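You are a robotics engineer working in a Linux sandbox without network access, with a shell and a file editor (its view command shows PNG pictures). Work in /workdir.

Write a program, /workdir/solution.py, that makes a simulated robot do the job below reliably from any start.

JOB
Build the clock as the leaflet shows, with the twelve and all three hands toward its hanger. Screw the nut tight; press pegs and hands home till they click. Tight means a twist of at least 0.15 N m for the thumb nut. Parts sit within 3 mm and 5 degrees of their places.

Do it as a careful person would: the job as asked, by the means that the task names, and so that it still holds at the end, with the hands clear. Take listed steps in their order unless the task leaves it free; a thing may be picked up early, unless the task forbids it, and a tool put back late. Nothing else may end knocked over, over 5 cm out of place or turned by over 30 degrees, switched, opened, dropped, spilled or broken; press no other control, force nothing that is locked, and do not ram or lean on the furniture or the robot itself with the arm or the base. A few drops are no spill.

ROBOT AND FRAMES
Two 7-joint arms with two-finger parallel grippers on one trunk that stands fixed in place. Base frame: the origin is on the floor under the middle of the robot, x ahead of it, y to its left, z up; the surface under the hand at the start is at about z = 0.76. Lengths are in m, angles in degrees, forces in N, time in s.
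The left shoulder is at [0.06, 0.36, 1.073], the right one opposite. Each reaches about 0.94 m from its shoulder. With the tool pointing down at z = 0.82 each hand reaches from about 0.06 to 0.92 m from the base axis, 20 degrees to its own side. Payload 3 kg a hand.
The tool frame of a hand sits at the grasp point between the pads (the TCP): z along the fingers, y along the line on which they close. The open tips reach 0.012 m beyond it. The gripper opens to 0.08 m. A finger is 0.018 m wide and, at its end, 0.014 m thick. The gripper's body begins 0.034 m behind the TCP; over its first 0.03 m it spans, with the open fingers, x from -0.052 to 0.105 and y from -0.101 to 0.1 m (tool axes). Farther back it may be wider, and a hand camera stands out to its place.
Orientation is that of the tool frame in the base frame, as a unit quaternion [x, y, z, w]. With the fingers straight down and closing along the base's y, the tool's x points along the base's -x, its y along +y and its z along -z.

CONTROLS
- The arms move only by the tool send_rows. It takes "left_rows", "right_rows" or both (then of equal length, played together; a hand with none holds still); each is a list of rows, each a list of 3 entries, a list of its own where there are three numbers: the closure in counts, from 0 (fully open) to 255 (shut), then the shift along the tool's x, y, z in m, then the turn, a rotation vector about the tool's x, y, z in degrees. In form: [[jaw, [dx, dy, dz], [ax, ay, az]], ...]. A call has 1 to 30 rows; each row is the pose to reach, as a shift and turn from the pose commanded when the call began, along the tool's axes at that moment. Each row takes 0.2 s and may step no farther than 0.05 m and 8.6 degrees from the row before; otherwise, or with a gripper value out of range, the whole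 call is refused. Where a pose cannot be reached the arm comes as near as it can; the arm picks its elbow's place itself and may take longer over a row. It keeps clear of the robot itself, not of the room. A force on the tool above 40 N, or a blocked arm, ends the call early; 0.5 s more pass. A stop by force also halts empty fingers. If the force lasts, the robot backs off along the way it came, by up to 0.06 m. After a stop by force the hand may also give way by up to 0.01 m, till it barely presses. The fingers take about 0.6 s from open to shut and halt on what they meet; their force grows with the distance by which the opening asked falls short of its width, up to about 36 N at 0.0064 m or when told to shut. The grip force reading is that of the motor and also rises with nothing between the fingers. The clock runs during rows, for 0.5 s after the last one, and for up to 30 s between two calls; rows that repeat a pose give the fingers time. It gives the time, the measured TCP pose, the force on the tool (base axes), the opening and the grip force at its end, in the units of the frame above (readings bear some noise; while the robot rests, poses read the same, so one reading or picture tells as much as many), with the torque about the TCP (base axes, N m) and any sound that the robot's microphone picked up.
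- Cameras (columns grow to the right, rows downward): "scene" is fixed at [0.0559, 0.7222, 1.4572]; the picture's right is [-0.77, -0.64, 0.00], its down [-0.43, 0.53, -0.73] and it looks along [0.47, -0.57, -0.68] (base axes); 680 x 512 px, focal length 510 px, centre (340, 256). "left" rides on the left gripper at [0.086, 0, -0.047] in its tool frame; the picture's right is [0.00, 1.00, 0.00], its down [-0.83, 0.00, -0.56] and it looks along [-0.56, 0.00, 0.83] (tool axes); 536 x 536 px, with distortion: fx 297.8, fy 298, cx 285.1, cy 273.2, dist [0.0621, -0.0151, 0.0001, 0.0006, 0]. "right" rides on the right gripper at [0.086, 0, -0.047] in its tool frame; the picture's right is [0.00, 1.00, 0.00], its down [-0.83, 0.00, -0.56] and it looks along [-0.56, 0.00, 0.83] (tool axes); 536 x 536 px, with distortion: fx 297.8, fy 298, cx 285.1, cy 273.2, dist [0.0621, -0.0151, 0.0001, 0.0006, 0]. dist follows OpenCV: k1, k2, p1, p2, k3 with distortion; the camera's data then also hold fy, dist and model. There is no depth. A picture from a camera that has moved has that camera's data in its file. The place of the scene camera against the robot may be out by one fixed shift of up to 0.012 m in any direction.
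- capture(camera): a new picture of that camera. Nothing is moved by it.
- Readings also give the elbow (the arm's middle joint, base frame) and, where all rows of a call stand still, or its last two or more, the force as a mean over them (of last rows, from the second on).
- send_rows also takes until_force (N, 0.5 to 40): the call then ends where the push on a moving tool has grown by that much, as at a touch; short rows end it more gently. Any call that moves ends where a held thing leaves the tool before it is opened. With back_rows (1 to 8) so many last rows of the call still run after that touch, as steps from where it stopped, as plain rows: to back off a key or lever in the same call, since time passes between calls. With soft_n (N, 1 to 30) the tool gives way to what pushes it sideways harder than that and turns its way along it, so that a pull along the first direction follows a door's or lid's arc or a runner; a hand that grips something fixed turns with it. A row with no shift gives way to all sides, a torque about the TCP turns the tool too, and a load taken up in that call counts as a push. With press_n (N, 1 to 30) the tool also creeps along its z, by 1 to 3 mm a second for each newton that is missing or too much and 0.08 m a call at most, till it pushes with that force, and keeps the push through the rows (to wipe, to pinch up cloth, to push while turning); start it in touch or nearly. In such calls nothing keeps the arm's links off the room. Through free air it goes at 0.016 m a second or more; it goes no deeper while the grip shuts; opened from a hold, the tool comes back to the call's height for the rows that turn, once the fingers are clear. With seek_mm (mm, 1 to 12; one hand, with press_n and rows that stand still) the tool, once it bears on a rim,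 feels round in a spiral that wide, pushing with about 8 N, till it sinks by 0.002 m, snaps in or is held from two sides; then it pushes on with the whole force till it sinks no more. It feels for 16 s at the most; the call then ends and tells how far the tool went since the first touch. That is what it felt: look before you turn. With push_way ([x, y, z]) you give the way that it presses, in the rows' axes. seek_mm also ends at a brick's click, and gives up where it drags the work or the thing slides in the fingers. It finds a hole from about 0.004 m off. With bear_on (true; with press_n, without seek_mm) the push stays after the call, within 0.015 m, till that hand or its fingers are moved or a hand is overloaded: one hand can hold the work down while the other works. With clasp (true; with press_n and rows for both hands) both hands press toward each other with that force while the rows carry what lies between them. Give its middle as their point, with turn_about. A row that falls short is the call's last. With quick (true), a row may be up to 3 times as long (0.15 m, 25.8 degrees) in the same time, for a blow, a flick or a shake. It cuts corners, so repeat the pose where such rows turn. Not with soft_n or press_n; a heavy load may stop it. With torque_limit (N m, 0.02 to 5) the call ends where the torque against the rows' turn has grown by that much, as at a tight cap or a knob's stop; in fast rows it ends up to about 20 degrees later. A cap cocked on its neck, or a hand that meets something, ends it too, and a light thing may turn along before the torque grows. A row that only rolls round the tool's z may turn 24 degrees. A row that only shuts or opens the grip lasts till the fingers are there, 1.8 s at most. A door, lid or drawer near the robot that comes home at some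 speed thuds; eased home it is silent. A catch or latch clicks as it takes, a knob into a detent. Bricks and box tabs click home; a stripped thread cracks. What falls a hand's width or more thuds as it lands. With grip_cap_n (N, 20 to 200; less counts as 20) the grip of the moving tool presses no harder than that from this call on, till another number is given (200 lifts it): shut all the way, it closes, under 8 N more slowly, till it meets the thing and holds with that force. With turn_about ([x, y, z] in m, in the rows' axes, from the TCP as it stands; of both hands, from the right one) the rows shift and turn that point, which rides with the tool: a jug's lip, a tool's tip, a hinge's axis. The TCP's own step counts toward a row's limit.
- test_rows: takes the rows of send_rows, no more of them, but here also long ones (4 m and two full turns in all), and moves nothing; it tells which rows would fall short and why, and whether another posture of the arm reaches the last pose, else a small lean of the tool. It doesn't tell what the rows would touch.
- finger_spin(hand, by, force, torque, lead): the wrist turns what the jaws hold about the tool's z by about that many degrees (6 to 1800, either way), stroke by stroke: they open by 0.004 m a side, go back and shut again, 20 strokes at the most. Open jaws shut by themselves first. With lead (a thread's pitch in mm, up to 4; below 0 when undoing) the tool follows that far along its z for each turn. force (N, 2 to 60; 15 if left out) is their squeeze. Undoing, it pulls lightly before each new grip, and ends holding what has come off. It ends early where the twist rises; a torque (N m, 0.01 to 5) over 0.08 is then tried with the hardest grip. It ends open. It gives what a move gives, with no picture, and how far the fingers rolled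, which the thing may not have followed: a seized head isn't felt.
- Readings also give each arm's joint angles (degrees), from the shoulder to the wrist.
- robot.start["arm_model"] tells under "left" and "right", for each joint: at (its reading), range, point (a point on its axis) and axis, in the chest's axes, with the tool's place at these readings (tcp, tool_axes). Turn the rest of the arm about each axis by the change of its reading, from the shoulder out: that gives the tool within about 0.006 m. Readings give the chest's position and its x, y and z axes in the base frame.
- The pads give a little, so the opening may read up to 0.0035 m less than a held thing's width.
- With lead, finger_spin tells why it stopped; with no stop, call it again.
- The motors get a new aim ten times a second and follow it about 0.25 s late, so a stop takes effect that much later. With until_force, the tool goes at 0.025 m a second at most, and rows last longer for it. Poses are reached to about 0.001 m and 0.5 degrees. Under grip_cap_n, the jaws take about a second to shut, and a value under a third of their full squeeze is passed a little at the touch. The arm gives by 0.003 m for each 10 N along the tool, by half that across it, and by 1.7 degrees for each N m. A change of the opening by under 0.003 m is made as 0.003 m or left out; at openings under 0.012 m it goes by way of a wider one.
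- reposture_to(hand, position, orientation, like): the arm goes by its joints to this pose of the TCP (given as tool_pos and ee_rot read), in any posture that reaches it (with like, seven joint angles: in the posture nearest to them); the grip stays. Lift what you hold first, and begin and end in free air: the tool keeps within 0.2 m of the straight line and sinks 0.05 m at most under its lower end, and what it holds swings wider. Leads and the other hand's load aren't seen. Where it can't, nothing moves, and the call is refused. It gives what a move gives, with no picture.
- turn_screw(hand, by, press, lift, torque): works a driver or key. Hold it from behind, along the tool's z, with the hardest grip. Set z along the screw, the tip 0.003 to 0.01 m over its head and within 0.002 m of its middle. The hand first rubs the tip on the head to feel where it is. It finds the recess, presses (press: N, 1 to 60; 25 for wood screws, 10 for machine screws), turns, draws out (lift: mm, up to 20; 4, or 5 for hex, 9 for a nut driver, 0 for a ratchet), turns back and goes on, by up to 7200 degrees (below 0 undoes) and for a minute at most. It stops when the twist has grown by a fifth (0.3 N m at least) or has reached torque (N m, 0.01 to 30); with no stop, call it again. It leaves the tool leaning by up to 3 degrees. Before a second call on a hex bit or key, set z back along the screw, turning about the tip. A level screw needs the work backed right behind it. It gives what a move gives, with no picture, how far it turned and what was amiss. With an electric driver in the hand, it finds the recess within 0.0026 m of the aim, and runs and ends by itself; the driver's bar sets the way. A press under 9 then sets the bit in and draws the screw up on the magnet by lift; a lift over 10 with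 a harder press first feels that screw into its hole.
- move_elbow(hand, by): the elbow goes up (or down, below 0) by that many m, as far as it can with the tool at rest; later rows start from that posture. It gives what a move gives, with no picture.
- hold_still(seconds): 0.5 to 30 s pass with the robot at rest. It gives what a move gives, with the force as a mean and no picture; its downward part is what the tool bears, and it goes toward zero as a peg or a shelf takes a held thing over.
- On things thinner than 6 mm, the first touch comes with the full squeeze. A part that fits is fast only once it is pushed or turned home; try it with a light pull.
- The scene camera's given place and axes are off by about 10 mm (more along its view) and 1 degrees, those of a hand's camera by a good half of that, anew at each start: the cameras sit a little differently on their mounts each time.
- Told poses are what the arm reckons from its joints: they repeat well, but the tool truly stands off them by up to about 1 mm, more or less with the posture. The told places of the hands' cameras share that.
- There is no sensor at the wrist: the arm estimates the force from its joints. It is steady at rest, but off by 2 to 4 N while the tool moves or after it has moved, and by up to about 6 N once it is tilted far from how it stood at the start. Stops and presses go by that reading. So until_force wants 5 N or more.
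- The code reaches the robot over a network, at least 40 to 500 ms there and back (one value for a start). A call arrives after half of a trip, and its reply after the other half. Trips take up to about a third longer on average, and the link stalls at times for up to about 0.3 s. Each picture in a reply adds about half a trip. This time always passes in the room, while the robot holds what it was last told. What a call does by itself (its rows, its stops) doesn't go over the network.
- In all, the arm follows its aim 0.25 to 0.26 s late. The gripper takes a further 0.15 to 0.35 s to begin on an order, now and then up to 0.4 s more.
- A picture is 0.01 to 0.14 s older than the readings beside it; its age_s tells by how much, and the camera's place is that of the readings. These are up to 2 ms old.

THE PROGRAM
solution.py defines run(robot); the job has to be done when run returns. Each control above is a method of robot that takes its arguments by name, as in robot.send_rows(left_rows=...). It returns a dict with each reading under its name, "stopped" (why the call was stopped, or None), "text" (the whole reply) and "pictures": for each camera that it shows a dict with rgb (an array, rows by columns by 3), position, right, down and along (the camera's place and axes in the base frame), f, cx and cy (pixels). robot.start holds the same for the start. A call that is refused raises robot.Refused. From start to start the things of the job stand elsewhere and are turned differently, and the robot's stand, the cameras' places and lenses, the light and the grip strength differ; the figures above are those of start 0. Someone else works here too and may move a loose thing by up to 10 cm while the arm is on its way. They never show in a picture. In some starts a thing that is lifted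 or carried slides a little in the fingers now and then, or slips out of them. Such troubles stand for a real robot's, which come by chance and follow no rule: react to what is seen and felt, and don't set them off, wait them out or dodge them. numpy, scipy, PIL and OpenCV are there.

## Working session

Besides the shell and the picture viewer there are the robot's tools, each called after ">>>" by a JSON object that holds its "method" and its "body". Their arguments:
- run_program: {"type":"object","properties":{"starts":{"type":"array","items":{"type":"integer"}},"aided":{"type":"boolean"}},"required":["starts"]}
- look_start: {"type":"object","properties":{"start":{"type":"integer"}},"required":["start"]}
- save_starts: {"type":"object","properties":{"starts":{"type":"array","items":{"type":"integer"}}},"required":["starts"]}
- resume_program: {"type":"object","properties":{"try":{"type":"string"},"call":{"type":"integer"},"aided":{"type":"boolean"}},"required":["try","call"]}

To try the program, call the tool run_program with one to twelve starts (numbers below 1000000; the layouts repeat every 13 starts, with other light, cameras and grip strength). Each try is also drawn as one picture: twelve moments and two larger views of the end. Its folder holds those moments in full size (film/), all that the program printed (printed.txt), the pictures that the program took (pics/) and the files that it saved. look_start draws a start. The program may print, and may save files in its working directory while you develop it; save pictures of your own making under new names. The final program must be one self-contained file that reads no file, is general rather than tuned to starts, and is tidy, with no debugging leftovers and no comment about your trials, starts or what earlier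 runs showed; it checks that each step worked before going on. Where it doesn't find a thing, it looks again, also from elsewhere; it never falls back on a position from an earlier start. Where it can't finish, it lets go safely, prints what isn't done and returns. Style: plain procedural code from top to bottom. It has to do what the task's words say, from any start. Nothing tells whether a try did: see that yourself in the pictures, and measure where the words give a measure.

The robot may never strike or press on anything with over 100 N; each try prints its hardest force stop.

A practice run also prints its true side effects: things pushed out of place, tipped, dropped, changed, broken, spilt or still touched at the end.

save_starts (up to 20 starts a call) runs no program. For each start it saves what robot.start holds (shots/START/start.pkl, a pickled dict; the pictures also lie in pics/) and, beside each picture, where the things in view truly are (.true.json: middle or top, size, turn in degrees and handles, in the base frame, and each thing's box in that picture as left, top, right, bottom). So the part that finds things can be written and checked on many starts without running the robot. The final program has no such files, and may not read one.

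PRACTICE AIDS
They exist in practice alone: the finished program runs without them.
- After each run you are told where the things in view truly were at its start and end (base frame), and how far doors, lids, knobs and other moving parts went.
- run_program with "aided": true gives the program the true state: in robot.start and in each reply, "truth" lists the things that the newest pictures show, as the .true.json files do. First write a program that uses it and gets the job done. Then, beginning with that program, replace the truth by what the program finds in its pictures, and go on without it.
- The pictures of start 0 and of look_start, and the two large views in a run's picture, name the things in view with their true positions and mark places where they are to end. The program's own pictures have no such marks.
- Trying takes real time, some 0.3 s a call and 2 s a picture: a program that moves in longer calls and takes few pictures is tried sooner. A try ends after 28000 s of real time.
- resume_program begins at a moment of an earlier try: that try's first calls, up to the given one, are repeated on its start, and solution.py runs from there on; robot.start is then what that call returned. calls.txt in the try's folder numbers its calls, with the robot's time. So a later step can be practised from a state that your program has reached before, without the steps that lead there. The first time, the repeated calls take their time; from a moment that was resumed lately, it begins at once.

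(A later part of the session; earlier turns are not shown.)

```bash
cd /workdir; cat dev/src/f_grip.py
```

```text
# ---------------------------------------------------------------- choosing a grip

HALF_GRIP = 0.0125      # at this depth the fingers leave half of a hub free for the other hand
STEM_MIDDLE = 0.0085    # from the middle of a peg's head
HEAD_ROOM = 0.0035      # the fingers come down beside a stem this far from its head
AWKWARD = 17            # rather than by a grip of this cost, a part is moved by a shove
# For each yaw of the tool, half the length and half the breadth of the shut finger tips.
SHUT_TIPS = ((0, 0.009, 0.014), (90, 0.014, 0.009), (180, 0.009, 0.014), (270, 0.014, 0.009))


def grips_from_above(part):
    """Grips on a part that stands or lies flat, as (cost, use, axes, point held, width, depths)."""
    name, axis = part['kind'], part['axes'][:, 2]
    kind = KINDS[name]
    square = align(-Z, -np.sign(axis[2]) * axis)
    depths = {'dial': (0.011, 0.012), 'rubber washer': (0.008, 0.0095, 0.0113),
              'brass washer': (0.009, 0.0105, 0.0118)}.get(name, (0.009, 0.0105, 0.012, 0.0135))
    for count in range(24):
        yaw, ready, cost = 15 * count, axis[2] > np.cos(np.radians(9)) or name == 'dial', 0
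        if name in POINTERS:
            # A hub is eight-sided and lies still in the fingers only by its flats.
            from_blade = 22.5 + yaw
            yaw, ready = heading(part['axes'][:, 0]) + from_blade, ready and count % 3 == 0
            cost = 2 * (abs(wrap(from_blade, 180)) > 45) + 0.5 * (abs(wrap(from_blade)) < 90)
        if name in POINTERS and axis[2] < 0 and count % 3 == 0:
            yield cost, 'turn over', square @ attitude(yaw), part['at'], kind['width'], (HALF_GRIP,)
        if 'peg' in name and axis[2] < 0:
            yield 0, 'hand over', square @ attitude(yaw), part['at'] - STEM_MIDDLE * axis, STEM_WIDTH, (0.0095,)
        for pitch in (0, 20, -15, 35):
            yield (cost + abs(pitch) / 15, 'fit' if ready and pitch == 0 else 'shift',
                   square @ attitude(yaw, pitch), part['at'], kind['width'], depths)


def grips_from_the_side(part):
    """Grips on a part whose axis lies level, in the same form."""
    kind, at, axis = KINDS[part['kind']], part['at'], part['axes'][:, 2]
    peg = 'peg' in part['kind']
    depths = (0.0072, 0.0085, 0.0095, 0.0105)
    for yaw in (heading(axis), heading(axis) + 180):
        for pitch in (0, -12, 10, 25):
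            for roll in (0, -12, 12, -22, 22):
                cost, axes = abs(pitch) / 15 + abs(roll) / 10, attitude(yaw, pitch, roll)
                if peg:
                    # The pads' edges hold the stem. The other hand can take a head that points away.
                    stem = at - STEM_MIDDLE * axis - 0.0065 * np.sign(axis @ axes[:, 0]) * axes[:, 0]
                    use = 'hand over' if -16 < peg_lean(axes.T @ axis) < 13 else 'shift'
                    yield cost, use, axes, stem, STEM_WIDTH, depths
                if part['kind'] not in POINTERS:
                    yield cost + 0.5, 'shift', axes, at, kind['width'], (*depths, 0.012, 0.013)
                for skew in (-30, 30) if peg and abs(roll) < 20 else ():
                    yield cost + 4, 'shift', attitude(yaw + skew, pitch, roll), at, 0.0165, (0.0085, 0.012)
            ends = (at - 0.0035 * axis, PEG_LENGTH, (0.0065, 0.009, 0.0115)) if peg else (
                at, kind['height'], (0.0065, 0.009, 0.012, 0.0145))
            for skew in (0, -20, 20) if peg else (0,):
                yield (abs(pitch) / 15 + peg + abs(skew) / 5, 'shift', attitude(yaw + 90 + skew, pitch), *ends)


def peg_lean(axis):
    """The slope of a peg in the tool frame: 0 with its head away from the camera, -90 with it ahead."""
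    return np.degrees(np.arctan2(-axis[2], -axis[0]))


def grip_options(part, shift_only):
    """Every grip on a part, the least awkward first."""
    options = []
    styles = grips_from_above(part) if abs(part['axes'][2, 2]) > 0.75 else grips_from_the_side(part)
    for cost, use, axes, point, width, depths in styles:
        centred = width == STEM_WIDTH or part['kind'] == 'dial'
        slide = HEAD_ROOM * part['axes'][:, 2] * (width == STEM_WIDTH)
        for aside in (0,) if centred else (0, -0.0035, 0.0035, -0.006, 0.006):
            purpose = 'shift' if aside or shift_only else use
            for depth in depths:
                for spare, squeeze in ((0.008, 0), (0.005, 1)):
                    options.append({
                        'cost': (cost + 6 * (purpose == 'shift') + 300 * abs(aside)
                                 + 400 * (depth - depths[0]) + squeeze + (purpose == 'shift' and centred)),
                        'use': purpose, 'axes': axes, 'at': point - axes @ [aside, 0, depth] - slide,
                        'slide': slide, 'width': width, 'opening': width + spare})
    return sorted(options, key=lambda option: option['cost'])


def crowding(points, axes, solids):
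    """A cost for how close these points of the gripper come to other things on their way there."""
    if axes[2, 2] > -0.99:
        points = np.r_[points, points - 0.012 * axes[:, 2], points - 0.03 * axes[:, 2]]
    room, furniture = clearances(points, solids), room_to_furniture(points)
    if room.min() < -0.002 or furniture < FURNITURE_LEEWAY:
        return np.inf
    beside = solids[:, 5] > height_of(points).min()
    return (5000 * max(0, -room.min()) + 500 * max(0, 0.003 - room[beside].min(initial=1))
            + 120 * max(0, 0.025 - furniture))


def solids_near(at, target=None):
    solids = obstacles(target)
    return solids[outline_distance(to_board(at), solids) < 0.14]


def effort(arm, joints):
    """A cost for a posture: far off, stretched out, near a joint's end, or where no way led before."""
    low, high = np.transpose(robot_state['model'][arm]['range'])
    spare = np.minimum(joints - low, high - joints).min()
    blocked = sum(which == arm and norm(level(at - forward(arm, joints)[0])) < 0.1 for which, at in board['blocked'])
    return (np.abs(joints - reading(arm, 'joint angles')).max() / 150 + max(0, 15 - spare) / 10
            + max(0, 120 - joints[3]) / 40 + abs(joints[2]) / 25 + 3 * min(blocked, 3))


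def hold_of(part, grip):
    """How the part will lie in the tool frame once the pads have squared it."""
    at, axes = grip['axes'].T @ (part['at'] - grip['at']), grip['axes'].T @ part['axes']
    axis = axes[:, 2]
    if abs(axis[1]) > 0.7:
        squared = align(axis, np.sign(axis[1]) * Y)
    else:
        squared, at = align(axis, unit(axis * [1, 0, 1])), at * [1, 0, 1]
    lying = align(part['axes'][:, 2], np.sign(part['axes'][2, 2]) * Z if abs(part['axes'][2, 2]) > 0.75
                  else unit(level(part['axes'][:, 2])))
    return {'kind': part['kind'], 'at': at, 'axes': squared @ axes, 'width': grip['width'],
            'resting': lying @ grip['axes']}


def plan_grip(part, goal, shift_only, before=None):
    """The best grip of either arm on a part that is to end at `goal`, or None; ties go to the one before."""
    solids = solids_near(part['at'], part)
    best, postures = {'cost': np.inf}, {}
    for option in grip_options(part, shift_only):
        if option['cost'] >= best['cost']:
            break
        at, axes = option['at'], option['axes']
        swept = np.r_[gripper_points(option['opening']) @ axes.T + at,
                      gripper_points(option['width']) @ axes.T + at + option['slide']]
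        cost = option['cost'] + crowding(swept, axes, solids)
        cost += sum(2.5 for old in board['failed grips'] if alike(option, old, 0.006, 10))
        cost += before is not None and not alike(option, before, np.inf, 10)
        for arm in ARMS if cost < best['cost'] else ():
            key = (arm, axes.tobytes(), option['use'])
            if key not in postures:
                postures[key] = posture_for(arm, at, axes)
                if (postures[key] is None or posture_for(arm, at - 0.05 * axes[:, 2], axes) is None
                        or option['use'] == 'fit' and not plan_placing(arm, hold_of(part, option), goal)):
                    postures[key] = None
            if postures[key] is not None and cost + effort(arm, postures[key]) < best['cost']:
                best = {**option, 'arm': arm, 'cost': cost + effort(arm, postures[key])}
    return best if 'arm' in best else None


def alike(first, second, distance, degrees):
    return (norm(first['at'] - second['at']) < distance
            and norm(rotation_vector(first['axes'] @ second['axes'].T)) < degrees)


def holding_axes(load, yaw):
    """Tool axes that hold the load level, for a hand or the dial with its x at this heading."""
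    axes = align(attitude(0) @ load['axes'][:, 2], Z) @ attitude(0)
    directed = load['kind'] in POINTERS or load['kind'] == 'dial'
    return turn(Z, yaw - directed * heading(axes @ load['axes'][:, 0])) @ axes


def plan_placing(arm, load, goal):
    """Tool axes and a posture that hold the load over its place; None if there are none."""
    name = load['kind']
    directed = name in POINTERS or name == 'dial'
    solids = solids_near(goal)
    hover = goal + 0.04 * Z if 'peg' in name else at_height(goal, SHAFT_TOP + 0.025)
    plans = []
    for yaw in [heading(board['hanger'])] if directed else range(0, 360, 15):
        axes = holding_axes(load, yaw)
        cost = crowding((gripper_points(0.024) - load['at']) @ axes.T + goal, axes, solids) if 'peg' in name else 0
        plans.append((cost, axes))
    best = (np.inf, None, None)
    for cost, axes in sorted(plans, key=lambda plan: plan[0]):
        joints = posture_for(arm, hover - axes @ load['at'], axes) if cost < best[0] else None
        if joints is not None:
            cost += effort(arm, joints) + (abs(joints[6] + 45) / 40 if name == 'nut' else 0)
            best = min(best, (cost, axes, joints), key=lambda plan: plan[0])
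    return best[1:] if best[0] < np.inf else None


# ---------------------------------------------------------------- picking up and putting down

def forget(part):
    parts[:] = [other for other in parts if other is not part]


def find_twelve(dial):
    """Look at the whole dial from one side after another, till no glare hides its flower."""
    for yaw, pitch in ((0, 10), (-60, 10), (60, 10), (-120, 15), (0, 40), (180, 15)):
        poses = [view_pose(dial['at'], 0.22, yaw, pitch)]
        view = look_from('left', poses) or look_from('right', poses)
        dial.update(view and find_dial([view], dial) or {})
        if dial['twelve known']:
            return
    raise Setback('the twelve of the dial does not show')


def look_again_at_dial(dial, views):
    dial.update(find_dial(views, dial))
    if not dial['twelve known']:
        raise Setback('the dial is not where it was')


def look_again(part, views):
    """Bring a part and its neighbours up to date. Views from before it moved are dropped."""
    colour = KINDS[part['kind']]['colour']
    others = [other for other in parts if other is not part and other['kind'] != 'dial']
    for half in (0.025, 0.13):
        found = [each for each in find_parts(views[-1:], [colour], part['at'], half)
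                 if all(norm(each['at'] - other['at']) > 0.009 for other in others)]
        if found:
            break
    else:
        forget(part)
        raise Setback(f'the {part["kind"]} is not where it was')
    newest = min(found, key=lambda each: norm(each['at'] - part['at']))
    both = identify(views, colour, newest['at']) if len(views) > 1 else None
    if not both or both['quality'] < newest['quality'] - 0.15 and norm(newest['at'] - part['at']) > 0.003:
        del views[:-1]
        both = newest
    part.update(both, looks=part.get('looks', 0) + 1)
    for other in others:
        if norm(other['at'] - part['at']) < 0.05 and other['kind'] not in POINTERS:
            again = identify(views, KINDS[other['kind']]['colour'], other['at'])
            if again and again['kind'] == other['kind'] and norm(again['at'] - other['at']) < 0.007:
                other.update(again)


def approach(part, goal, shift_only=False):
    """Look at a part from far and near over its grip, till the plan holds. Returns the grip, or None."""
    if part.get('twelve known') is False:
        find_twelve(part)
    views = []
    grip = plan_grip(part, goal, shift_only)
    for _ in range(6):
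        if not grip or grip['cost'] > AWKWARD and plan_shove(part):
            return None
        arm, at, axes = grip['arm'], grip['at'], grip['axes']
        steps_back = ((0.06, 0.09), (0.03, 0.11), (0, 0.09), (0, 0.05))
        if part['kind'] == 'dial':
            views, steps_back = [], ((0.09, 0.16), (0.05, 0.16), *steps_back)
        poses = [(at - axes @ [aside, 0, back], axes) for aside, back in steps_back]
        far = look_from(arm, poses) or look_from(arm, poses + [(at + 0.05 * Z, axes)], FURNITURE_LEEWAY)
        if not far:
            raise Setback(f'there is no room to look at the {part["kind"]}')
        views.append(far)
        for near in (False, True):
            if near:
                raised = grip['at'] - 0.07 * grip['axes'][:, 2]
                if norm(level(raised - arms[arm]['at'])) > 0.01:
                    move(arm, raised, grip['axes'], grip['opening'] + 0.012, step=0.03)
                move(arm, grip['at'] - 0.035 * grip['axes'][:, 2], grip['axes'], grip['opening'], until_force=12)
                views.append(look(arm))
            (look_again_at_dial if part['kind'] == 'dial' else look_again)(part, views)
            before, grip = grip, plan_grip(part, goal, shift_only, grip)
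            if not grip or grip['arm'] != arm or not alike(grip, before, 0.012 if near else 0.03, 12 if near else 32):
                break
        else:
            return grip
        if near:
            back_off(arm, 0.04)
    raise Setback(f'the {part["kind"]} does not keep its place')


def fingers_close_on(arm, width):
    """Shut the fingers. Returns whether they meet a thing of this width; the pads give a little."""
    return abs(set_opening(arm, 0) + 0.0012 - width) < 0.0028


def pick_up(part, grip):
    """Go down from the last look, grip the part and lift it."""
    arm, at, axes = grip['arm'], grip['at'], grip['axes']
    move(arm, at - 0.02 * axes[:, 2], axes, grip['opening'], step=0.01)
    blocked = reach_in(arm, at) > 0.002
    held_at = arms[arm]['at'] + grip['slide']
    if grip['slide'].any() and not blocked:
        # Half shut, the fingers go along the stem till their edges lie against the head.
        set_opening(arm, STEM_WIDTH + 0.003)
        move(arm, arms[arm]['at'] + 1.3 * grip['slide'], step=0.002, until_force=6)
    if blocked or not fingers_close_on(arm, grip['width']):
        board['failed grips'].append(grip)
        set_opening(arm, grip['opening'])
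        raise Setback(f'the fingers did not close on the {part["kind"]}')
    arms[arm]['load'] = hold_of(part, {**grip, 'at': held_at})
    forget(part)
    carry(arm, arms[arm]['at'] - 0.04 * axes[:, 2], step=0.02)


def see_load(view):
    """Measure how the part lies in the fingers; it may have slid."""
    load = arms[view['arm']]['load']
    kind = KINDS[load['kind']]
    at, axes = view['at'] + view['axes'] @ load['at'], view['axes'] @ load['axes']
    middle, half, slack = at, reach_of(kind['shape']) + 0.008, [0.0005, 0.0003, 0.001, 0, 2, 0]
    if load['kind'] in POINTERS:
        # One picture does not tell a blade's tilt from its heading, and the heading is what counts.
        middle, half, slack[4:] = at + 0.52 * half * axes[:, 0], 0.55 * half, [0, 5]
    patches = [make_patch(view, middle, kind['colour'], half, 0.0005)]
    at, axes, _ = fit_pose(patches, kind['shape'], at, axes, slack, view['axes'])
    if overlap(patches, kind['shape'], at, axes) > 0.6:
        load.update(at=view['axes'].T @ (at - view['at']), axes=view['axes'].T @ axes)


def free_spots(near, room):
    """Places on the mat with this much room round them, the nearest first; none lately tried."""
    local = grid_points(np.arange(MAT_EDGE + 0.055, 0.09, 0.015), np.arange(-0.16, 0.6, 0.015), [0])
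    local = local[outline_distance(local, obstacles()[2:]).min(1) > room]
    spots = local @ board['axes'].T + board['at']
    for tried in board['tried places'][-3:]:
        spots = spots[norm(level(spots - tried), axis=1) > 0.03]
    return spots[np.argsort(norm(spots - near, axis=1))]


def put_down(arm):
    """Lay the load on a free piece of the mat, the way up that suits the next grip."""
    load = arms[arm]['load']
    name, shape = load['kind'], KINDS[load['kind']]['shape']
    rise = (load['resting'] @ load['axes'])[2, 2]
    topple = rise < -0.75 if 'peg' in name else abs(rise) < 0.75
    opening = 0.045 if topple else load['width'] + 0.01
    outline = np.concatenate(shape) @ load['axes'].T + load['at']
    solids = obstacles()
    room = 0.1 if name == 'dial' else 0.06 if topple else 0.04
    for spot in free_spots(arms[arm]['at'], room)[::3][:25]:
        plans = []
        for spin in range(0, 360, 30):
            axes = turn(Z, spin) @ load['resting']
            lowest = min((outline @ axes[2]).min(), (gripper_points(opening) @ axes[2]).min() - 0.0005)
            at = spot - level(axes @ load['at']) - lowest * Z
            placed = {'kind': name, 'at': at + axes @ load['at'], 'axes': axes @ load['axes']}
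            feet = np.array(part_solids(placed))[:, :2]
            if (outline_distance(feet, solids[2:]).min() < 0.015 or outline_distance(feet, [MAT]).max() > -0.015
                    or crowding(gripper_points(opening) @ axes.T + at + 0.001 * Z, axes, solids) > 1):
                continue
            joints = posture_for(arm, at + 0.04 * Z, axes)
            if joints is not None and posture_for(arm, spot + 0.02 * Z, attitude(0)) is not None:
                stem_away = 'peg' in name and -placed['axes'][:, 2] @ board['axes'][:, 0] > -0.3
                plans.append((effort(arm, joints) + 2 * stem_away, at, axes, joints, placed))
        if plans:
            break
    else:
        raise Setback(f'there is no free place for the {name}')
    _, at, axes, joints, placed = min(plans, key=lambda plan: plan[0])
    travel(arm, joints, axes)
    carry(arm, at + 0.012 * Z, step=0.02)
    # A touch would jolt the mat and could set other pegs rolling.
    carry(arm, at + 0.0015 * Z, step=0.004, until_force=TOUCH)
    let_go(arm, opening)
    if topple:
        placed['at'] = tip_over(arm, placed)
    move(arm, arms[arm]['at'] + 0.05 * Z)
    parts.append(placed)


def let_go(arm, opening):
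    arms[arm]['load'] = None
    set_opening(arm, opening)


def tip_over(arm, part):
    """Push over a part that stands on its rim or on its head. Returns about where it lands."""
    kind, axis, closing = KINDS[part['kind']], part['axes'][:, 2], unit(level(arms[arm]['aim'][:, 1]))
    if 'peg' in part['kind']:
        way, height, half = -np.sign(closing @ board['axes'][:, 0] + 1e-6) * closing, 0.015, STEM_WIDTH / 2
    else:
        way, height, half = -unit(level(axis)), max(kind['height'] + 0.0015, kind['width'] / 2), kind['height'] / 2
    start = at_height(part['at'], height + FINGER_TIP)
    move(arm, start, align(arms[arm]['aim'][:, 2], -Z) @ arms[arm]['aim'])
    sweep = 0.0225 - half + (1.25 if 'peg' in part['kind'] else 0.75) * kind['width']
    move(arm, start + way * sweep, step=0.004, until_force=TOUCH)
    return at_height(part['at'] + way * 0.85 * kind['width'], kind['height'] / 2)


def pushes(part, bearing):
    """Ways to push a part from behind with the shut fingers, as (cost, axes, start, stroke)."""
    way, ground = turn(Z, bearing) @ X, ground_height(part['at'])
    radius = KINDS[part['kind']]['width'] / 2 + 0.004 * ('peg' in part['kind'])
    for yaw, half, broad in SHUT_TIPS:
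        for pitch, roll in ((0, 0), (20, 0), (-15, 0), (0, 20), (0, -20)):
            axes = attitude(bearing + yaw, pitch, roll)
            behind = part['at'] - way * (radius + half + 0.002) - FINGER_TIP * axes[:, 2]
            lowest = (gripper_points(0) @ axes[2]).min()
            for lift, aside, _ in grid_points([0.002, 0.005], [-0.7, 0, 0.7], [0]):
                start = at_height(behind + aside * broad * np.cross(Z, way), ground + lift - lowest)
                yield (abs(pitch) + abs(roll)) / 20 + 200 * lift + 2 * abs(aside), axes, start, 0.037 * way


def rolls(part, bearing):
    """Ways to roll a lying peg, or to upset a standing one, under the shut finger tips; in the same form."""
    way, axis = turn(Z, bearing) @ X, part['axes'][:, 2]
    lies, across = abs(axis[2]) < 0.3, np.cross(Z, way)
    outline = np.concatenate(PEG) @ part['axes'].T + part['at']
    in_hole = height_of(outline).min() < ground_height(part['at']) - 0.004
    if 'peg' not in part['kind'] or in_hole or lies and abs(axis @ way) > 0.45:
        return
    for lean in (0, 14, 27, 38):
        tilt = turn(across, lean)
        onward, up = tilt @ way, tilt @ Z
        top = outline[outline @ up > (outline @ up).max() - 0.001].mean(0)
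        for yaw, half, broad in SHUT_TIPS:
            # The peg stays under the tips for as far as they lap over it.
            for lap, aside, _ in grid_points([0.005, 0.008, 0.012], np.linspace(-0.9, 0.9, 5), [0]):
                start = top + (FINGER_TIP - 0.0018) * up + (half - lap) * onward + aside * broad * across
                stroke = (lap - 0.001 if lies else 0.008) * (way + onward)
                yield (12 - 600 * lap + lean / 30 + abs(aside) + 3 * abs(axis @ way),
                       tilt @ attitude(bearing + yaw), start, stroke)


def plan_shove(part):
    """The best way to shove a part toward open ground, as (arm, axes, start, end); or None."""
    if part['kind'] == 'dial':
        return None
    at = part['at']
    before = solids_near(at, part)
    forget(part)
    after = solids_near(at)
    parts.append(part)
    standing = after[after[:, 5] > ground_height(at) + 0.002]
    plans = []
    for bearing in range(0, 360, 15):
        track = to_board(at + np.outer([0.008, 0.016, 0.024, 0.035], turn(Z, bearing) @ X))
        rooms = outline_distance(track, standing).min(1, initial=0.04)
        edge = -outline_distance(track[-1], [TABLE])[0]
        if rooms.min() < 0.005 or edge < 0.03:
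            continue
        for cost, axes, start, stroke in (*pushes(part, bearing), *rolls(part, bearing)):
            points = gripper_points(0) @ axes.T + start
            cost += crowding(points, axes, before) - 150 * min(rooms[-1], edge - 0.02, 0.03)
            if cost < np.inf:
                cost += crowding(np.concatenate([points + stroke * third / 3 for third in (1, 2, 3)]), axes, after)
                plans.append((cost, axes, start, start + stroke))
    for cost, axes, start, end in sorted(plans, key=lambda plan: plan[0])[:100]:
        for arm in sorted(ARMS, key=lambda arm: -SIDE[arm] * at[1]) if cost < np.inf else ():
            if all(posture_for(arm, stop, axes) is not None for stop in (start - 0.05 * axes[:, 2], start, end)):
                return arm, axes, start, end
    return None


def shove(part):
    """Bring a part that the fingers cannot get round to where they can, with the shut finger tips."""
    plan = plan_shove(part)
    part['looks'] = 0
    if not plan:
        raise Setback(f'the {part["kind"]} cannot be gripped where it lies')
    board['failed grips'] = [old for old in board['failed grips'] if norm(level(old['at'] - part['at'])) > 0.025]
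    arm, axes, start, end = plan
    above = start - 0.05 * axes[:, 2]
    travel(arm, posture_for(arm, above, axes), axes)
    move(arm, above, axes, 0)
    move(arm, start - 0.025 * axes[:, 2], step=0.01)
    if reach_in(arm, start) < 0.003:
        move(arm, start)
        move(arm, end, step=0.002, until_force=12)
        part['at'] = part['at'] + 0.7 * level(arms[arm]['at'] - start)
    back_off(arm, 0.05)


def work_free(part):
    """Deal with a part that no grip fits: look at it closely or, if that has been done, shove it."""
    if part.get('looks') or part['kind'] == 'dial':
        shove(part)
    else:
        beside = part['at'] + 0.025 * unit(level(part['at'] - board['shaft']))
        look_again(part, [look_at(nearest_arm(beside), beside, 0.18, 30)])


def set_aside(part):
    """Lay a part on a free piece of the mat."""
    grip = approach(part, board['shaft'], shift_only=True)
    if grip:
        pick_up(part, grip)
        put_down(grip['arm'])
    else:
        work_free(part)


def taking_pose(giver):
    """The tool pose in which the other hand takes the load.

    It takes a peg by the head, from the side, and anything else face to face.
    """
    state = arms[giver]
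    load = state['load']
    if 'peg' in load['kind']:
        along = -load['axes'][:, 2]
        closing = unit(along * along[1] - Y)
        at, axes = load['at'] - 0.009 * along, np.c_[np.cross(closing, along), closing, along]
    else:
        at, axes = np.array([load['at'][0], 0, 2 * FINGER_TIP + 0.0008]), turn(X, 180)
    return at, axes


def hand_over(giver):
    """Pass the load to the other hand: a peg to be held by its head, another part turned over."""
    taker, load = OTHER[giver], arms[giver]['load']
    name, width = load['kind'], KINDS[load['kind']]['width']
    yaw = heading(board['axes'][:, 0]) - 90 * SIDE[giver]
    lean = peg_lean(load['axes'][:, 2]) if 'peg' in name else -90
    meeting = from_board(0, -0.035, 0.1) if lean > -45 else from_board(0, 0.04, 0.16)
    axes = attitude(yaw, lean / 2 - 45)
    offset, relative = taking_pose(giver)
    waiting = meeting + axes @ (offset - 0.085 * relative[:, 2])
    postures = [posture_for(arm, at, way, (-20, 0, -40))
                for arm, at, way in ((giver, meeting, axes), (taker, waiting, axes @ relative))]
    if any(joints is None for joints in postures):
        raise Setback('the hands cannot meet over the tray')
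    travel(giver, postures[0], axes)
    travel(taker, postures[1], axes @ relative, company=True)
    see_load(look(giver))
    offset, relative = taking_pose(giver)
    at, axes = arms[giver]['at'] + arms[giver]['axes'] @ offset, arms[giver]['axes'] @ relative
    move(taker, at - 0.04 * axes[:, 2], axes, width + 0.012)
    look(taker)
    move(taker, at - 0.025 * axes[:, 2])
    missing = reach_in(taker, at)
    if missing:
        back_off(taker, 0.0008)
    if missing > 0.0025 or not fingers_close_on(taker, width):
        set_opening(taker, width + 0.012)
        check_load(back_off(taker, 0.07))
        raise Setback(f'the {taker} hand could not take the {name}')
    let_go(giver, load['width'] + 0.014)
    arms[taker]['load'] = {'kind': name, 'at': relative.T @ (load['at'] - offset), 'width': width,
                           'axes': relative.T @ load['axes'], 'resting': attitude(0)}
    carry(taker, at - 0.07 * axes[:, 2], step=0.025)
    return taker


def next_candidate(name):
    """The handiest part of this kind, or else one that looks much like it and is least examined."""
    for closely in (False, True, None):
        same = [part for part in parts if part['kind'] == name]
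        similar = [part for part in parts if part['kind'] == LOOK_ALIKES.get(name) and part.get('looks', 0) < 2]
        if same or similar:
            return max(same, key=handiness) if same else min(similar, key=lambda part: part['quality'])
        if closely is not None:
            list_parts(look_over(closely))
    raise Setback(f'no {name} is in sight')


def fetch(name, goal):
    """Get a part of this kind into the fingers, the right way up. Returns the arm."""
    for _ in range(9):
        part = next_candidate(name)
        board['tried places'].append(part['at'])
        failures = sum(norm(level(old['at'] - part['at'])) < 0.025 for old in board['failed grips'])
        grip = None if failures > 2 and plan_shove(part) else approach(part, goal)
        if not grip:
            work_free(part)
            continue
        if part['kind'] != name:
            back_off(grip['arm'], 0.04)
            continue
        pick_up(part, grip)
        if grip['use'] == 'fit':
            return grip['arm']
        if grip['use'] == 'hand over':
            return hand_over(grip['arm'])
        put_down(hand_over(grip['arm']) if grip['use'] == 'turn over' else grip['arm'])
    raise Setback(f'the {name} does not come to lie the right way up')


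def handiness(part):
    """Higher for a part that has dropped on the dial, stands upright, lies free and is untried."""
    others = [norm(other['at'] - part['at']) for other in parts if other is not part]
    visits = sum(norm(spot - part['at']) < 0.008 for spot in board['tried places'])
    return (4 * (height_of(part['at']) > DIAL_FACE) + (part['axes'][2, 2] > 0.9) / 2 + 10 * min([0.05] + others)
            + 2 * part.get('quality', 2) - visits)
```

```bash
cd /workdir; cat dev/src/a_base.py; cat dev/src/d_room.py
```

```text
"""Build the wall clock of the leaflet with two arms and their hand cameras.

Lengths are in metres, angles in degrees and forces in newtons. A pose is a position ("at") and
a rotation matrix ("axes") in the base frame. The board frame has its origin on the work mat,
under the middle of the peg tray.
"""
import cv2
import numpy as np
from numpy.linalg import norm
from scipy import ndimage
from scipy.optimize import least_squares
from scipy.spatial.transform import Rotation

X, Y, Z = np.eye(3)
ARMS = ('right', 'left')
OTHER = {'left': 'right', 'right': 'left'}
SIDE = {'left': 1, 'right': -1}

FINGER_TIP = 0.012      # how far the tips reach beyond the TCP
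FULL_OPENING = 0.08
TOUCH = 7               # force that ends a guarded move

robot_state = {}        # the robot, its newest readings and its arm model
arms = {}               # for each arm: commanded pose, jaw, camera calibration, load
board = {}              # the board frame and what is known of the clock
parts = []              # the loose parts as they were last seen


class Setback(Exception):
    """A step went wrong in a way that another attempt may put right."""


# ---------------------------------------------------------------- geometry

def unit(vector):
    return vector / norm(vector)


def turn(axis, degrees):
    return cv2.Rodrigues(np.radians(degrees) * np.asarray(axis, float))[0]


def rotation_vector(axes):
    return Rotation.from_matrix(axes).as_rotvec(degrees=True)


def attitude(yaw, pitch=0, roll=0):
    """Tool axes. All zero: fingers down, camera toward the robot. Pitch lifts the camera."""
    return turn(Z, yaw) @ np.diag([-1., 1., -1.]) @ turn(Y, pitch) @ turn(X, roll)


def align(start, end):
    """The least rotation that takes one direction into another."""
    axis = np.cross(start, end)
    if norm(axis) < 1e-9:
        return np.eye(3) if start @ end > 0 else turn(X, 180)
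    return turn(unit(axis), angle_between(start, end))


def angle_between(first, second):
    return np.degrees(np.arccos(np.clip(unit(first) @ unit(second), -1, 1)))


def heading(vector):
    return np.degrees(np.arctan2(vector[1], vector[0]))


def wrap(degrees, period=360):
    return (degrees + period / 2) % period - period / 2


def level(vector):
    return vector * [1, 1, 0]


def at_height(point, height):
    """The point straight above or below, so high over the mat."""
    return np.array([point[0], point[1], board['at'][2] + height])


def from_board(x, y, z):
    return board['at'] + board['axes'] @ [x, y, z]


def to_board(points):
    return (points - board['at']) @ board['axes']


def grid_points(xs, ys, zs):
    return np.stack(np.meshgrid(xs, ys, zs), -1).reshape(-1, 3)


# ---------------------------------------------------------------- readings and kinematics

def call(control, **arguments):
    robot = robot_state['robot']
    try:
        reply = getattr(robot, control)(**arguments)
    except robot.Refused as refusal:
        raise Setback(f'{control} was refused: {refusal}') from None
    robot_state['readings'].update(reply)
    robot_state['clicks'] += any(word in line for line in reply.get('text', '').splitlines()
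                                 if line.startswith('heard') for word in ('snap', 'click'))
    return reply


def reading(arm, name):
    return np.array(robot_state['readings'][f'{arm}_{name}'])


def tool_pose(arm):
    return reading(arm, 'tool_pos'), Rotation.from_quat(reading(arm, 'ee_rot')).as_matrix()


def forward(arm, joints):
    """The tool pose for these joint angles, with a point on each joint's axis and that axis."""
    model = robot_state['model'][arm]
    rotation, shift = robot_state['chest_axes'], robot_state['chest_at']
    points, axes = [], []
    for point, axis, rest, angle in zip(model['point'], model['axis'], model['at'], joints):
        points.append(rotation @ point + shift)
        axes.append(rotation @ axis)
        step = turn(axes[-1], angle - rest)
        rotation, shift = step @ rotation, step @ (shift - points[-1]) + points[-1]
    tool_axes = rotation @ np.transpose(model['tool_axes'])
    return rotation @ model['tcp'] + shift, tool_axes, np.array(points), np.array(axes)


def refine_joints(arm, joints, at, axes):
    """Joint angles near the given ones that reach the pose, the third joint held; or None."""
    joints = np.array(joints, float)
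    free = [0, 1, 3, 4, 5, 6]
    for _ in range(25):
        tool_at, tool_axes, points, joint_axes = forward(arm, joints)
        error = np.r_[at - tool_at, 0.3 * cv2.Rodrigues(axes @ tool_axes.T)[0].ravel()]
        if np.abs(error).max() < 3e-4:
            return joints
        slopes = np.r_[np.cross(joint_axes, tool_at - points).T, 0.3 * joint_axes.T][:, free]
        step = np.degrees(np.linalg.solve(slopes.T @ slopes + 1e-4 * np.eye(6), slopes.T @ error))
        joints[free] += step * min(1, 20 / np.abs(step).max())
    return None


def within_range(arm, joints, spare=4):
    low, high = np.transpose(robot_state['model'][arm]['range'])
    return joints is not None and bool(np.all((joints > low + spare) & (joints < high - spare)))


def solve_joints(arm, at, axes, swing=0):
    """The elbow-up posture for a pose, with the third joint at `swing`; None if out of reach."""
    shoulder = forward(arm, robot_state['model'][arm]['at'])[2][0]
    bearing = heading(at - shoulder)
    lean = rotation_vector(align(-Z, axes[:, 2]))
    upright = align(axes[:, 2], -Z) @ axes
    roll = -SIDE[arm] * (bearing - heading(-upright[:, 0]))
    joints = np.array([-SIDE[arm] * bearing, 20, 0, 130, 0, 30, wrap(roll + 45) - 45])
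    easy = shoulder + 0.5 * unit(level(at - shoulder)) + (at[2] - shoulder[2]) * Z
    for share in np.linspace(0, 1, 3 + int(norm(lean) / 25)):
        joints[2] = swing * share
        joints = refine_joints(arm, joints, easy + share * (at - easy), turn(lean, share) @ upright)
        if joints is None:
            return None
    joints[6] = wrap(joints[6] + 45) - 45
    return joints if within_range(arm, joints) else None


# ---------------------------------------------------------------- short moves

def jaw_count(opening):
    return int(round(255 * (1 - opening / FULL_OPENING)))


def adopt_pose(arm):
    """Take the measured pose for the commanded one, as after a stop or a press."""
    arms[arm]['at'], arms[arm]['axes'] = tool_pose(arm)


def move(arm, at, axes=None, opening=None, step=0.04, **limits):
    """Move the tool in a straight line. Returns the robot's reply."""
    state = arms[arm]
    if opening is not None:
        state['jaw'] = jaw_count(opening)
    if axes is not None:
        state['aim'] = axes
    shift = state['axes'].T @ (at - state['at'])
    spin = rotation_vector(state['axes'].T @ state['aim'])
    count = int(np.clip(np.ceil(max(norm(shift) / step, norm(spin) / 8)), 1, 30))
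    rows = [[state['jaw'], (shift * k / count).tolist(), (spin * k / count).tolist()]
            for k in range(1, count + 1)]
    reply = call('send_rows', **{f'{arm}_rows': rows}, **limits)
    adopt_pose(arm)
    if not reply['stopped'] and norm(state['at'] - at) < 0.003:
        state['at'], state['axes'] = at, state['aim']
    return reply


def stand(arm, count=1, **limits):
    """Send rows that keep the pose, for the fingers or for a press."""
    rows = [[arms[arm]['jaw'], [0, 0, 0], [0, 0, 0]]] * count
    reply = call('send_rows', **{f'{arm}_rows': rows}, **limits)
    if reply['stopped'] or 'press_n' in limits:
        adopt_pose(arm)
    return reply


def set_opening(arm, opening):
    """Open or shut the fingers. Returns the gap that they then have."""
    arms[arm]['jaw'] = jaw_count(opening)
    stand(arm)
    return float(reading(arm, 'finger_gap'))


def back_off(arm, distance):
    """Draw the tool back along its own axis."""
    return move(arm, arms[arm]['at'] - distance * arms[arm]['aim'][:, 2])


# ---------------------------------------------------------------- what stands in the way

TABLE_HEIGHT = 0.76
# Heights over the mat, and outlines in the board frame as (x, y, half length, half width, radius).
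TABLE_TOP, TRAY_TOP, POST_TOP, CASE_RIM, DIAL_FACE = -0.009, 0.010, 0.009, 0.029, 0.037
HANGER_TOP, MOVEMENT_TOP, DIAL_HUB_TOP, THREAD_TOP, SHAFT_TOP = 0.026, 0.026, 0.047, 0.059, 0.083
TABLE_EDGE, TABLE_END, MAT_EDGE = -0.228, -0.388, -0.21
TABLE = (TABLE_EDGE + 1, TABLE_END + 1, 1, 1, 0)
MAT = (MAT_EDGE + 0.165, 0.225, 0.165, 0.42, 0)
TRAY = (0, 0, 0.0625, 0.085, 0)
POSTS = ((0.015, -0.145), (-0.045, -0.145))
WALL = (0, -1.43, 2, 1, 0)
SHELF = (0.78, 0.69, 0.5, 1, 0)     # the back of the table, where tall things stand
FURNITURE_LEEWAY = -0.02            # wall, shelf and leaflet are reckoned this much too large
DIAL_RADIUS, HOLE_RING = 0.095, 0.072
TRAY_HOLES = grid_points([-0.044, 0, 0.044], [-0.066, -0.022, 0.022, 0.066], [0])
DIAL_HOLES = np.array([turn(Z, -30 * hour) @ X * HOLE_RING for hour in range(12)])
DIAL_RIM = np.array([turn(Z, bearing) @ X * 0.0915 for bearing in range(0, 360, 6)])


def post(point, radius, top, margin):
    """An upright cylinder round a point, as a solid: outline, top and the room to leave it."""
    return (*to_board(point)[:2], 0, 0, radius, top, margin)


def height_of(point):
    return to_board(point)[..., 2]


def supports(target=None):
    """The solids on which a part can lie. A leaning dial counts at its highest, unless it is to be gripped."""
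    solids = [(*TABLE, TABLE_TOP, 0.0008), (*MAT, 0, 0.0008), (*TRAY, TRAY_TOP, 0.0012)]
    if 'face' in board:
        solids.append(post(board['face'], DIAL_RADIUS, DIAL_FACE, 0.0008))
    for part in parts:
        if part['kind'] == 'dial':
            rise = DIAL_RADIUS * norm(part['axes'][:2, 2]) * (-1 if part is target else 1)
            solids.append(post(part['at'], DIAL_RADIUS, height_of(part['at']) - 0.005 + rise, 0.0012))
    return solids


def part_solids(part, with_body=True):
    kind, at, axes = KINDS[part['kind']], part['at'], part['axes']
    upright = abs(axes[2, 2]) > 0.8
    solids = []
    if with_body:
        radius = kind['width'] / 2 + (0 if upright else 0.0015)
        top = height_of(at) + (kind['height'] if upright else kind['width']) / 2
        solids.append(post(at, radius, top, 0.001))
        if 'peg' in part['kind']:
            stem = at - 0.0105 * axes[:, 2]
            solids.append(post(stem, 0.004, height_of(stem) + 0.003, 0.001))
    if part['kind'] in POINTERS:
        for distance in np.r_[0.01, 0.014, 0.018, np.arange(0.024, reach_of(kind['shape']), 0.007)]:
            spot, half = at + axes @ [distance, 0, 0.0005 - kind['height'] / 2], 0.002 if distance < 0.02 else 0.004
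            solids.append(post(spot, half, height_of(spot) + (0.0005 if upright else half), 0.0008))
    return solids


def obstacles(target=None):
    """All solids on the board but for the body of the part that is to be gripped."""
    shaft = board['shaft']
    solids = supports(target) + [(*spot, 0, 0, 0.006, POST_TOP + 0.008, 0.001) for spot in POSTS]
    solids += [post(shaft, 0.092, CASE_RIM, 0.003), post(shaft, 0.012, SHAFT_TOP, 0.005)]
    x, y, _ = to_board(shaft)
    for dx, dy in ((0.1, 0), (-0.1, 0), (0, 0.1), (0, -0.1)):       # the chocks round the case
        solids.append((x + dx, y + dy, 0.007 if dx else 0.03, 0.007 if dy else 0.03, 0, HANGER_TOP, 0.003))
    solids.append(post(shaft + 0.113 * board['hanger'], 0.019, HANGER_TOP, 0.002))
    if 'face' in board:
        solids.append(post(shaft, 0.021, THREAD_TOP, 0.002))
        solids += [post(hole_at(hour), 0.007, DIAL_FACE + 0.012, 0.0015) for hour in board['pegs']]
    for part in parts:
        solids += part_solids(part, part is not target)
    return np.array(solids)


def hole_at(hour):
    return board['face'] + turn(Z, board['twelve']) @ DIAL_HOLES[hour % 12]


def outline_distance(local, solids):
    """For each point of the board frame and each solid, the level distance from its outline."""
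    solids = np.asarray(solids)
    beyond = np.abs(local[..., None, :2] - solids[:, :2]) - solids[:, 2:4]
    return norm(np.maximum(beyond, 0), axis=-1) + np.minimum(beyond.max(-1), 0) - solids[:, 4]


def clearances(points, solids):
    """For each solid, the room that is left between it and the nearest of the points."""
    local = to_board(points)
    gaps = np.maximum(outline_distance(local, solids), local[:, 2:] - solids[:, 5])
    return gaps.min(0) - solids[:, 6]


def room_to_furniture(points, radii=0):
    """The least distance from the wall, the back of the table and the leaflet's sloping stand."""
    local = to_board(points)
    x, y, z = local.T
    wall, shelf = outline_distance(local, [WALL, SHELF]).T
    leaflet = np.max([0.085 - y, 0.81 * (0.15 - x) + 0.58 * (z - TABLE_TOP), z - 0.27], axis=0)
    return np.min(np.min([wall - 0.02, np.maximum(shelf, z - 0.3), leaflet], axis=0) - radii)


def ground_height(point):
    solids = np.array(supports())
    under = outline_distance(to_board(point), solids) < 0
    return solids[under, 5].max(initial=TABLE_TOP)


def rays_to_height(eye, points, height):
    """Where the lines of sight through these points come down to a height over the mat."""
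    drop = np.maximum(height_of(eye) - height_of(points), 1e-6)
    return eye + (points - eye) * ((height_of(eye) - height) / drop)[..., None]


def on_hanger(eye, points):
    """Which lines of sight end on the brass hanger."""
    on_plate, on_dial = (level(rays_to_height(eye, points, top) - board['shaft']) for top in (HANGER_TOP, DIAL_FACE))
    along, aside = on_plate @ board['hanger'], on_plate @ np.cross(Z, board['hanger'])
    covered = ('face' in board) & (norm(on_dial, axis=-1) < DIAL_RADIUS - 0.001)
    return (np.abs(along - 0.11) < 0.022) & (np.abs(aside) < 0.015) & ~covered


def hidden(eye, points, centre, colour):
    """Which lines of sight tell nothing about a part at `centre`."""
    screens = [post(board['shaft'], 0.093, CASE_RIM, 0)] + supports()[2:]
    blocked = np.zeros(points.shape[:-1], bool)
    for solid in screens:
        if solid[5] > height_of(centre) and outline_distance(to_board(centre), [solid])[0] > -0.003:
            on_top = to_board(rays_to_height(eye, points, solid[5]))
            blocked |= outline_distance(on_top, [solid])[..., 0] < 0
    if colour == 'gold':
        blocked |= on_hanger(eye, points)
    if colour == 'black':
        blocked |= outline_distance(to_board(rays_to_height(eye, points, TABLE_TOP)), [TABLE])[..., 0] > 0.002
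    return blocked


def gripper_points(opening):
    """Points all over the gripper, in the tool frame."""
    inner = opening / 2
    finger = np.r_[grid_points(np.linspace(-0.009, 0.009, 5), inner + np.linspace(0, 0.014, 4), [0.012]),
                   grid_points([-0.009, 0, 0.009], [inner, inner + 0.015], [0.004, -0.004]),
                   grid_points([-0.011, 0, 0.011], [inner + 0.012, inner + 0.022], [-0.016]),
                   grid_points([-0.012, 0, 0.012], [inner + 0.03], [-0.028])]
    return np.r_[finger, finger * [1, -1, 1],
                 grid_points(np.linspace(-0.032, 0.032, 5), np.linspace(-0.101, 0.101, 13), [-0.034]),
                 grid_points([-0.032, 0.032], [-0.101, 0.101], [-0.09]),
                 grid_points([-0.052], np.linspace(-0.04, 0.04, 5), [-0.06, -0.095]),
                 grid_points([0.07, 0.088, 0.105], [-0.016, 0, 0.016], [-0.03])]


def carried_points(arm):
    """Points on the gripper as it stands and on its load, in the tool frame."""
    points = gripper_points(max(float(reading(arm, 'finger_gap')), 0.02))
    load = arms[arm]['load']
    if load:
        outline = np.concatenate(KINDS[load['kind']]['shape'])
        points = np.r_[points, outline @ load['axes'].T + load['at']]
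    return points


def arm_balls(arm, joints):
    """Middles and radii of balls that fill the arm from the shoulder to the fingers."""
    at, axes, points, _ = forward(arm, joints)
    flange = at - 0.2 * axes[:, 2]
    links = np.r_[np.linspace(points[0], points[2], 4), np.linspace(points[3], points[4], 6), [flange]]
    hand = np.array([[0, 0, -0.13], [0, -0.065, -0.07], [0, 0, -0.07], [0, 0.065, -0.07],
                     [0.086, 0, -0.047], [0, 0, -0.01]])
    return (np.r_[links, hand @ axes.T + at],
            np.r_[[0.08] * 6, [0.07] * 5, 0.055, 0.045, 0.05, 0.045, 0.025, 0.03])


def room_for_links(arm, joints):
    middles, radii = arm_balls(arm, joints)
    return room_to_furniture(middles[:12], radii[:12]) if 'at' in board else 1


def room_between(arm, joints, other_joints):
    (mine, my_radii), (its, its_radii) = arm_balls(arm, joints), arm_balls(OTHER[arm], other_joints)
    return np.min(norm(mine[:, None] - its, axis=2) - my_radii[:, None] - its_radii)


# ---------------------------------------------------------------- long moves

def posture_for(arm, at, axes, swings=(0, -25, 25)):
    """A posture for the pose that keeps the arm's links off the furniture, or None."""
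    for swing in swings:
        joints = solve_joints(arm, at, axes, swing)
        if joints is not None and room_for_links(arm, joints) > 0:
            return joints
    return None


def joint_path(stops):
    path = [stops[0]]
    for start, end in zip(stops, stops[1:]):
        path += list(np.linspace(start, end, 3 + int(np.abs(end - start).max() / 5))[1:])
    return path


def keeps_room(rooms, wanted):
    """Whether a path has the wanted room all along, or about as much as its ends have."""
    return min(rooms) > min(wanted, rooms[0] - 0.002, rooms[-1] - 0.002)


def clear_of_things(arm, path):
    points = carried_points(arm)
    solids = obstacles() if 'at' in board else None
    rooms = []
    for joints in path:
        at, axes, _, _ = forward(arm, joints)
        placed = points @ axes.T + at
        if solids is None:
            rooms.append(placed[:, 2].min() - 0.95)
        else:
            rooms.append(min(clearances(placed, solids).min(), room_to_furniture(placed),
                             room_for_links(arm, joints)))
    return keeps_room(rooms, 0.018)


def clear_of_arm(arm, path, other_joints, wanted=0.05):
    rooms = [room_between(arm, joints, other_joints) for joints in path]
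    return min(rooms) > min(wanted, rooms[0] - 0.002)


def routes(arm, goal):
    """Lists of postures that lead to the goal clear of all things, the shortest first."""
    start = reading(arm, 'joint angles')
    low, high = np.transpose(robot_state['model'][arm]['range'])

    def raised(joints, rise):
        joints = np.clip(joints, low + 5, high - 5)
        at, axes, _, _ = forward(arm, joints)
        inward = -0.4 * rise * unit(level(at - forward(arm, joints)[2][0])) * (joints[3] < 100)
        return refine_joints(arm, joints, at + rise * Z + inward, axes)

    options = [[]]
    for rise in (0.05, 0.12, 0.25):
        above_start, above_goal = raised(start, rise), raised(goal, rise)
        options += [[above_goal], [above_start], [above_start, above_goal]]
    rest = rest_postures(arm)[0]
    options += [[rest], [raised(start, 0.05), rest, raised(goal, 0.05)]]
    for stops in options:
        if all(within_range(arm, stop, 1) for stop in stops):
            path = joint_path([start, *stops, goal])
            if clear_of_things(arm, path):
                yield [*stops, goal], path


def check_load(reply):
    """Raise a setback if a part has left the fingers of either hand."""
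    for arm in ARMS:
        load = arms[arm]['load']
        if load and ('left the tool' in (reply['stopped'] or '')
                     or reading(arm, 'finger_gap') < min(load['width'] - 0.0035, 0.7 * load['width'])):
            arms[arm]['load'] = None
            raise Setback(f'the {load["kind"]} slipped out of the fingers')


def follow(arm, stops):
    """Go from posture to posture. A way that the robot refuses is tried in shorter pieces."""
    for joints in stops:
        at, axes, _, _ = forward(arm, joints)
        try:
            reply = call('reposture_to', hand=arm, position=at.tolist(), like=joints.tolist(),
                         orientation=Rotation.from_matrix(axes).as_quat().tolist())
        except Setback:
            start = reading(arm, 'joint angles')
            if np.abs(joints - start).max() > 12:
                follow(arm, [(start + joints) / 2, joints])
                continue
            reply = move(arm, at, axes, step=0.02)
        adopt_pose(arm)
        arms[arm]['aim'] = arms[arm]['axes']
        check_load(reply)
        if reply['stopped'] or norm(arms[arm]['at'] - at) > 0.01:
            raise Setback(f'the {arm} arm did not get where it was sent')


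def rest_postures(arm):
    spots = ([0.42, 0.36, 1.06], [0.42, 0.39, 1.22], [0.36, 0.39, 1.42], [0.3, 0.62, 1.2])
    return [solve_joints(arm, spot * np.array([1, SIDE[arm], 1]), attitude(0)) for spot in spots]


def step_aside(arm, goal):
    """Move an arm to a resting posture, if there is a way past the other one."""
    for stops, path in routes(arm, goal):
        if clear_of_arm(arm, path, reading(OTHER[arm], 'joint angles')):
            follow(arm, stops)
            return True
    return False


def make_room(arm, path, wanted):
    """See to it that the other arm is clear of this arm's path. Returns whether it is."""
    other = OTHER[arm]
    if clear_of_arm(arm, path, reading(other, 'joint angles'), wanted):
        return True
    nearest = rest_postures(other)[0]
    return any(clear_of_arm(arm, path, rest, wanted)
               and (step_aside(other, rest) or step_aside(other, nearest) and step_aside(other, rest))
               for rest in rest_postures(other))


def go_if_free(arm, joints, axes, company=False):
    """Go through free air to a posture. The other arm makes room, unless its company is wanted."""
    for wanted in (0.01,) if company else (0.05, 0.025):
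        for stops, path in routes(arm, joints):
            if (clear_of_arm(arm, path, reading(OTHER[arm], 'joint angles'), wanted) if company
                    else make_room(arm, path, wanted)):
                follow(arm, stops)
                arms[arm]['aim'] = axes
                return True
    board['blocked'].append((arm, forward(arm, joints)[0]))
    return False


def travel(arm, joints, axes, company=False):
    if not go_if_free(arm, joints, axes, company):
        raise Setback(f'there is no free way for the {arm} arm')


def reach_in(arm, at):
    """A guarded move along the tool's axis. Returns by how much it falls short.

    The force readings are rough, so a stop counts only if it comes again.
    """
    for _ in range(3):
        stopped = move(arm, at, step=0.005, until_force=TOUCH)['stopped']
        missing = (at - arms[arm]['at']) @ arms[arm]['aim'][:, 2] if stopped else 0
        if missing < 0.003:
            break
    return missing


def carry(arm, at, **limits):
    """A straight move that must end with the load still in the fingers."""
    reply = move(arm, at, **limits)
    check_load(reply)
    return reply
```

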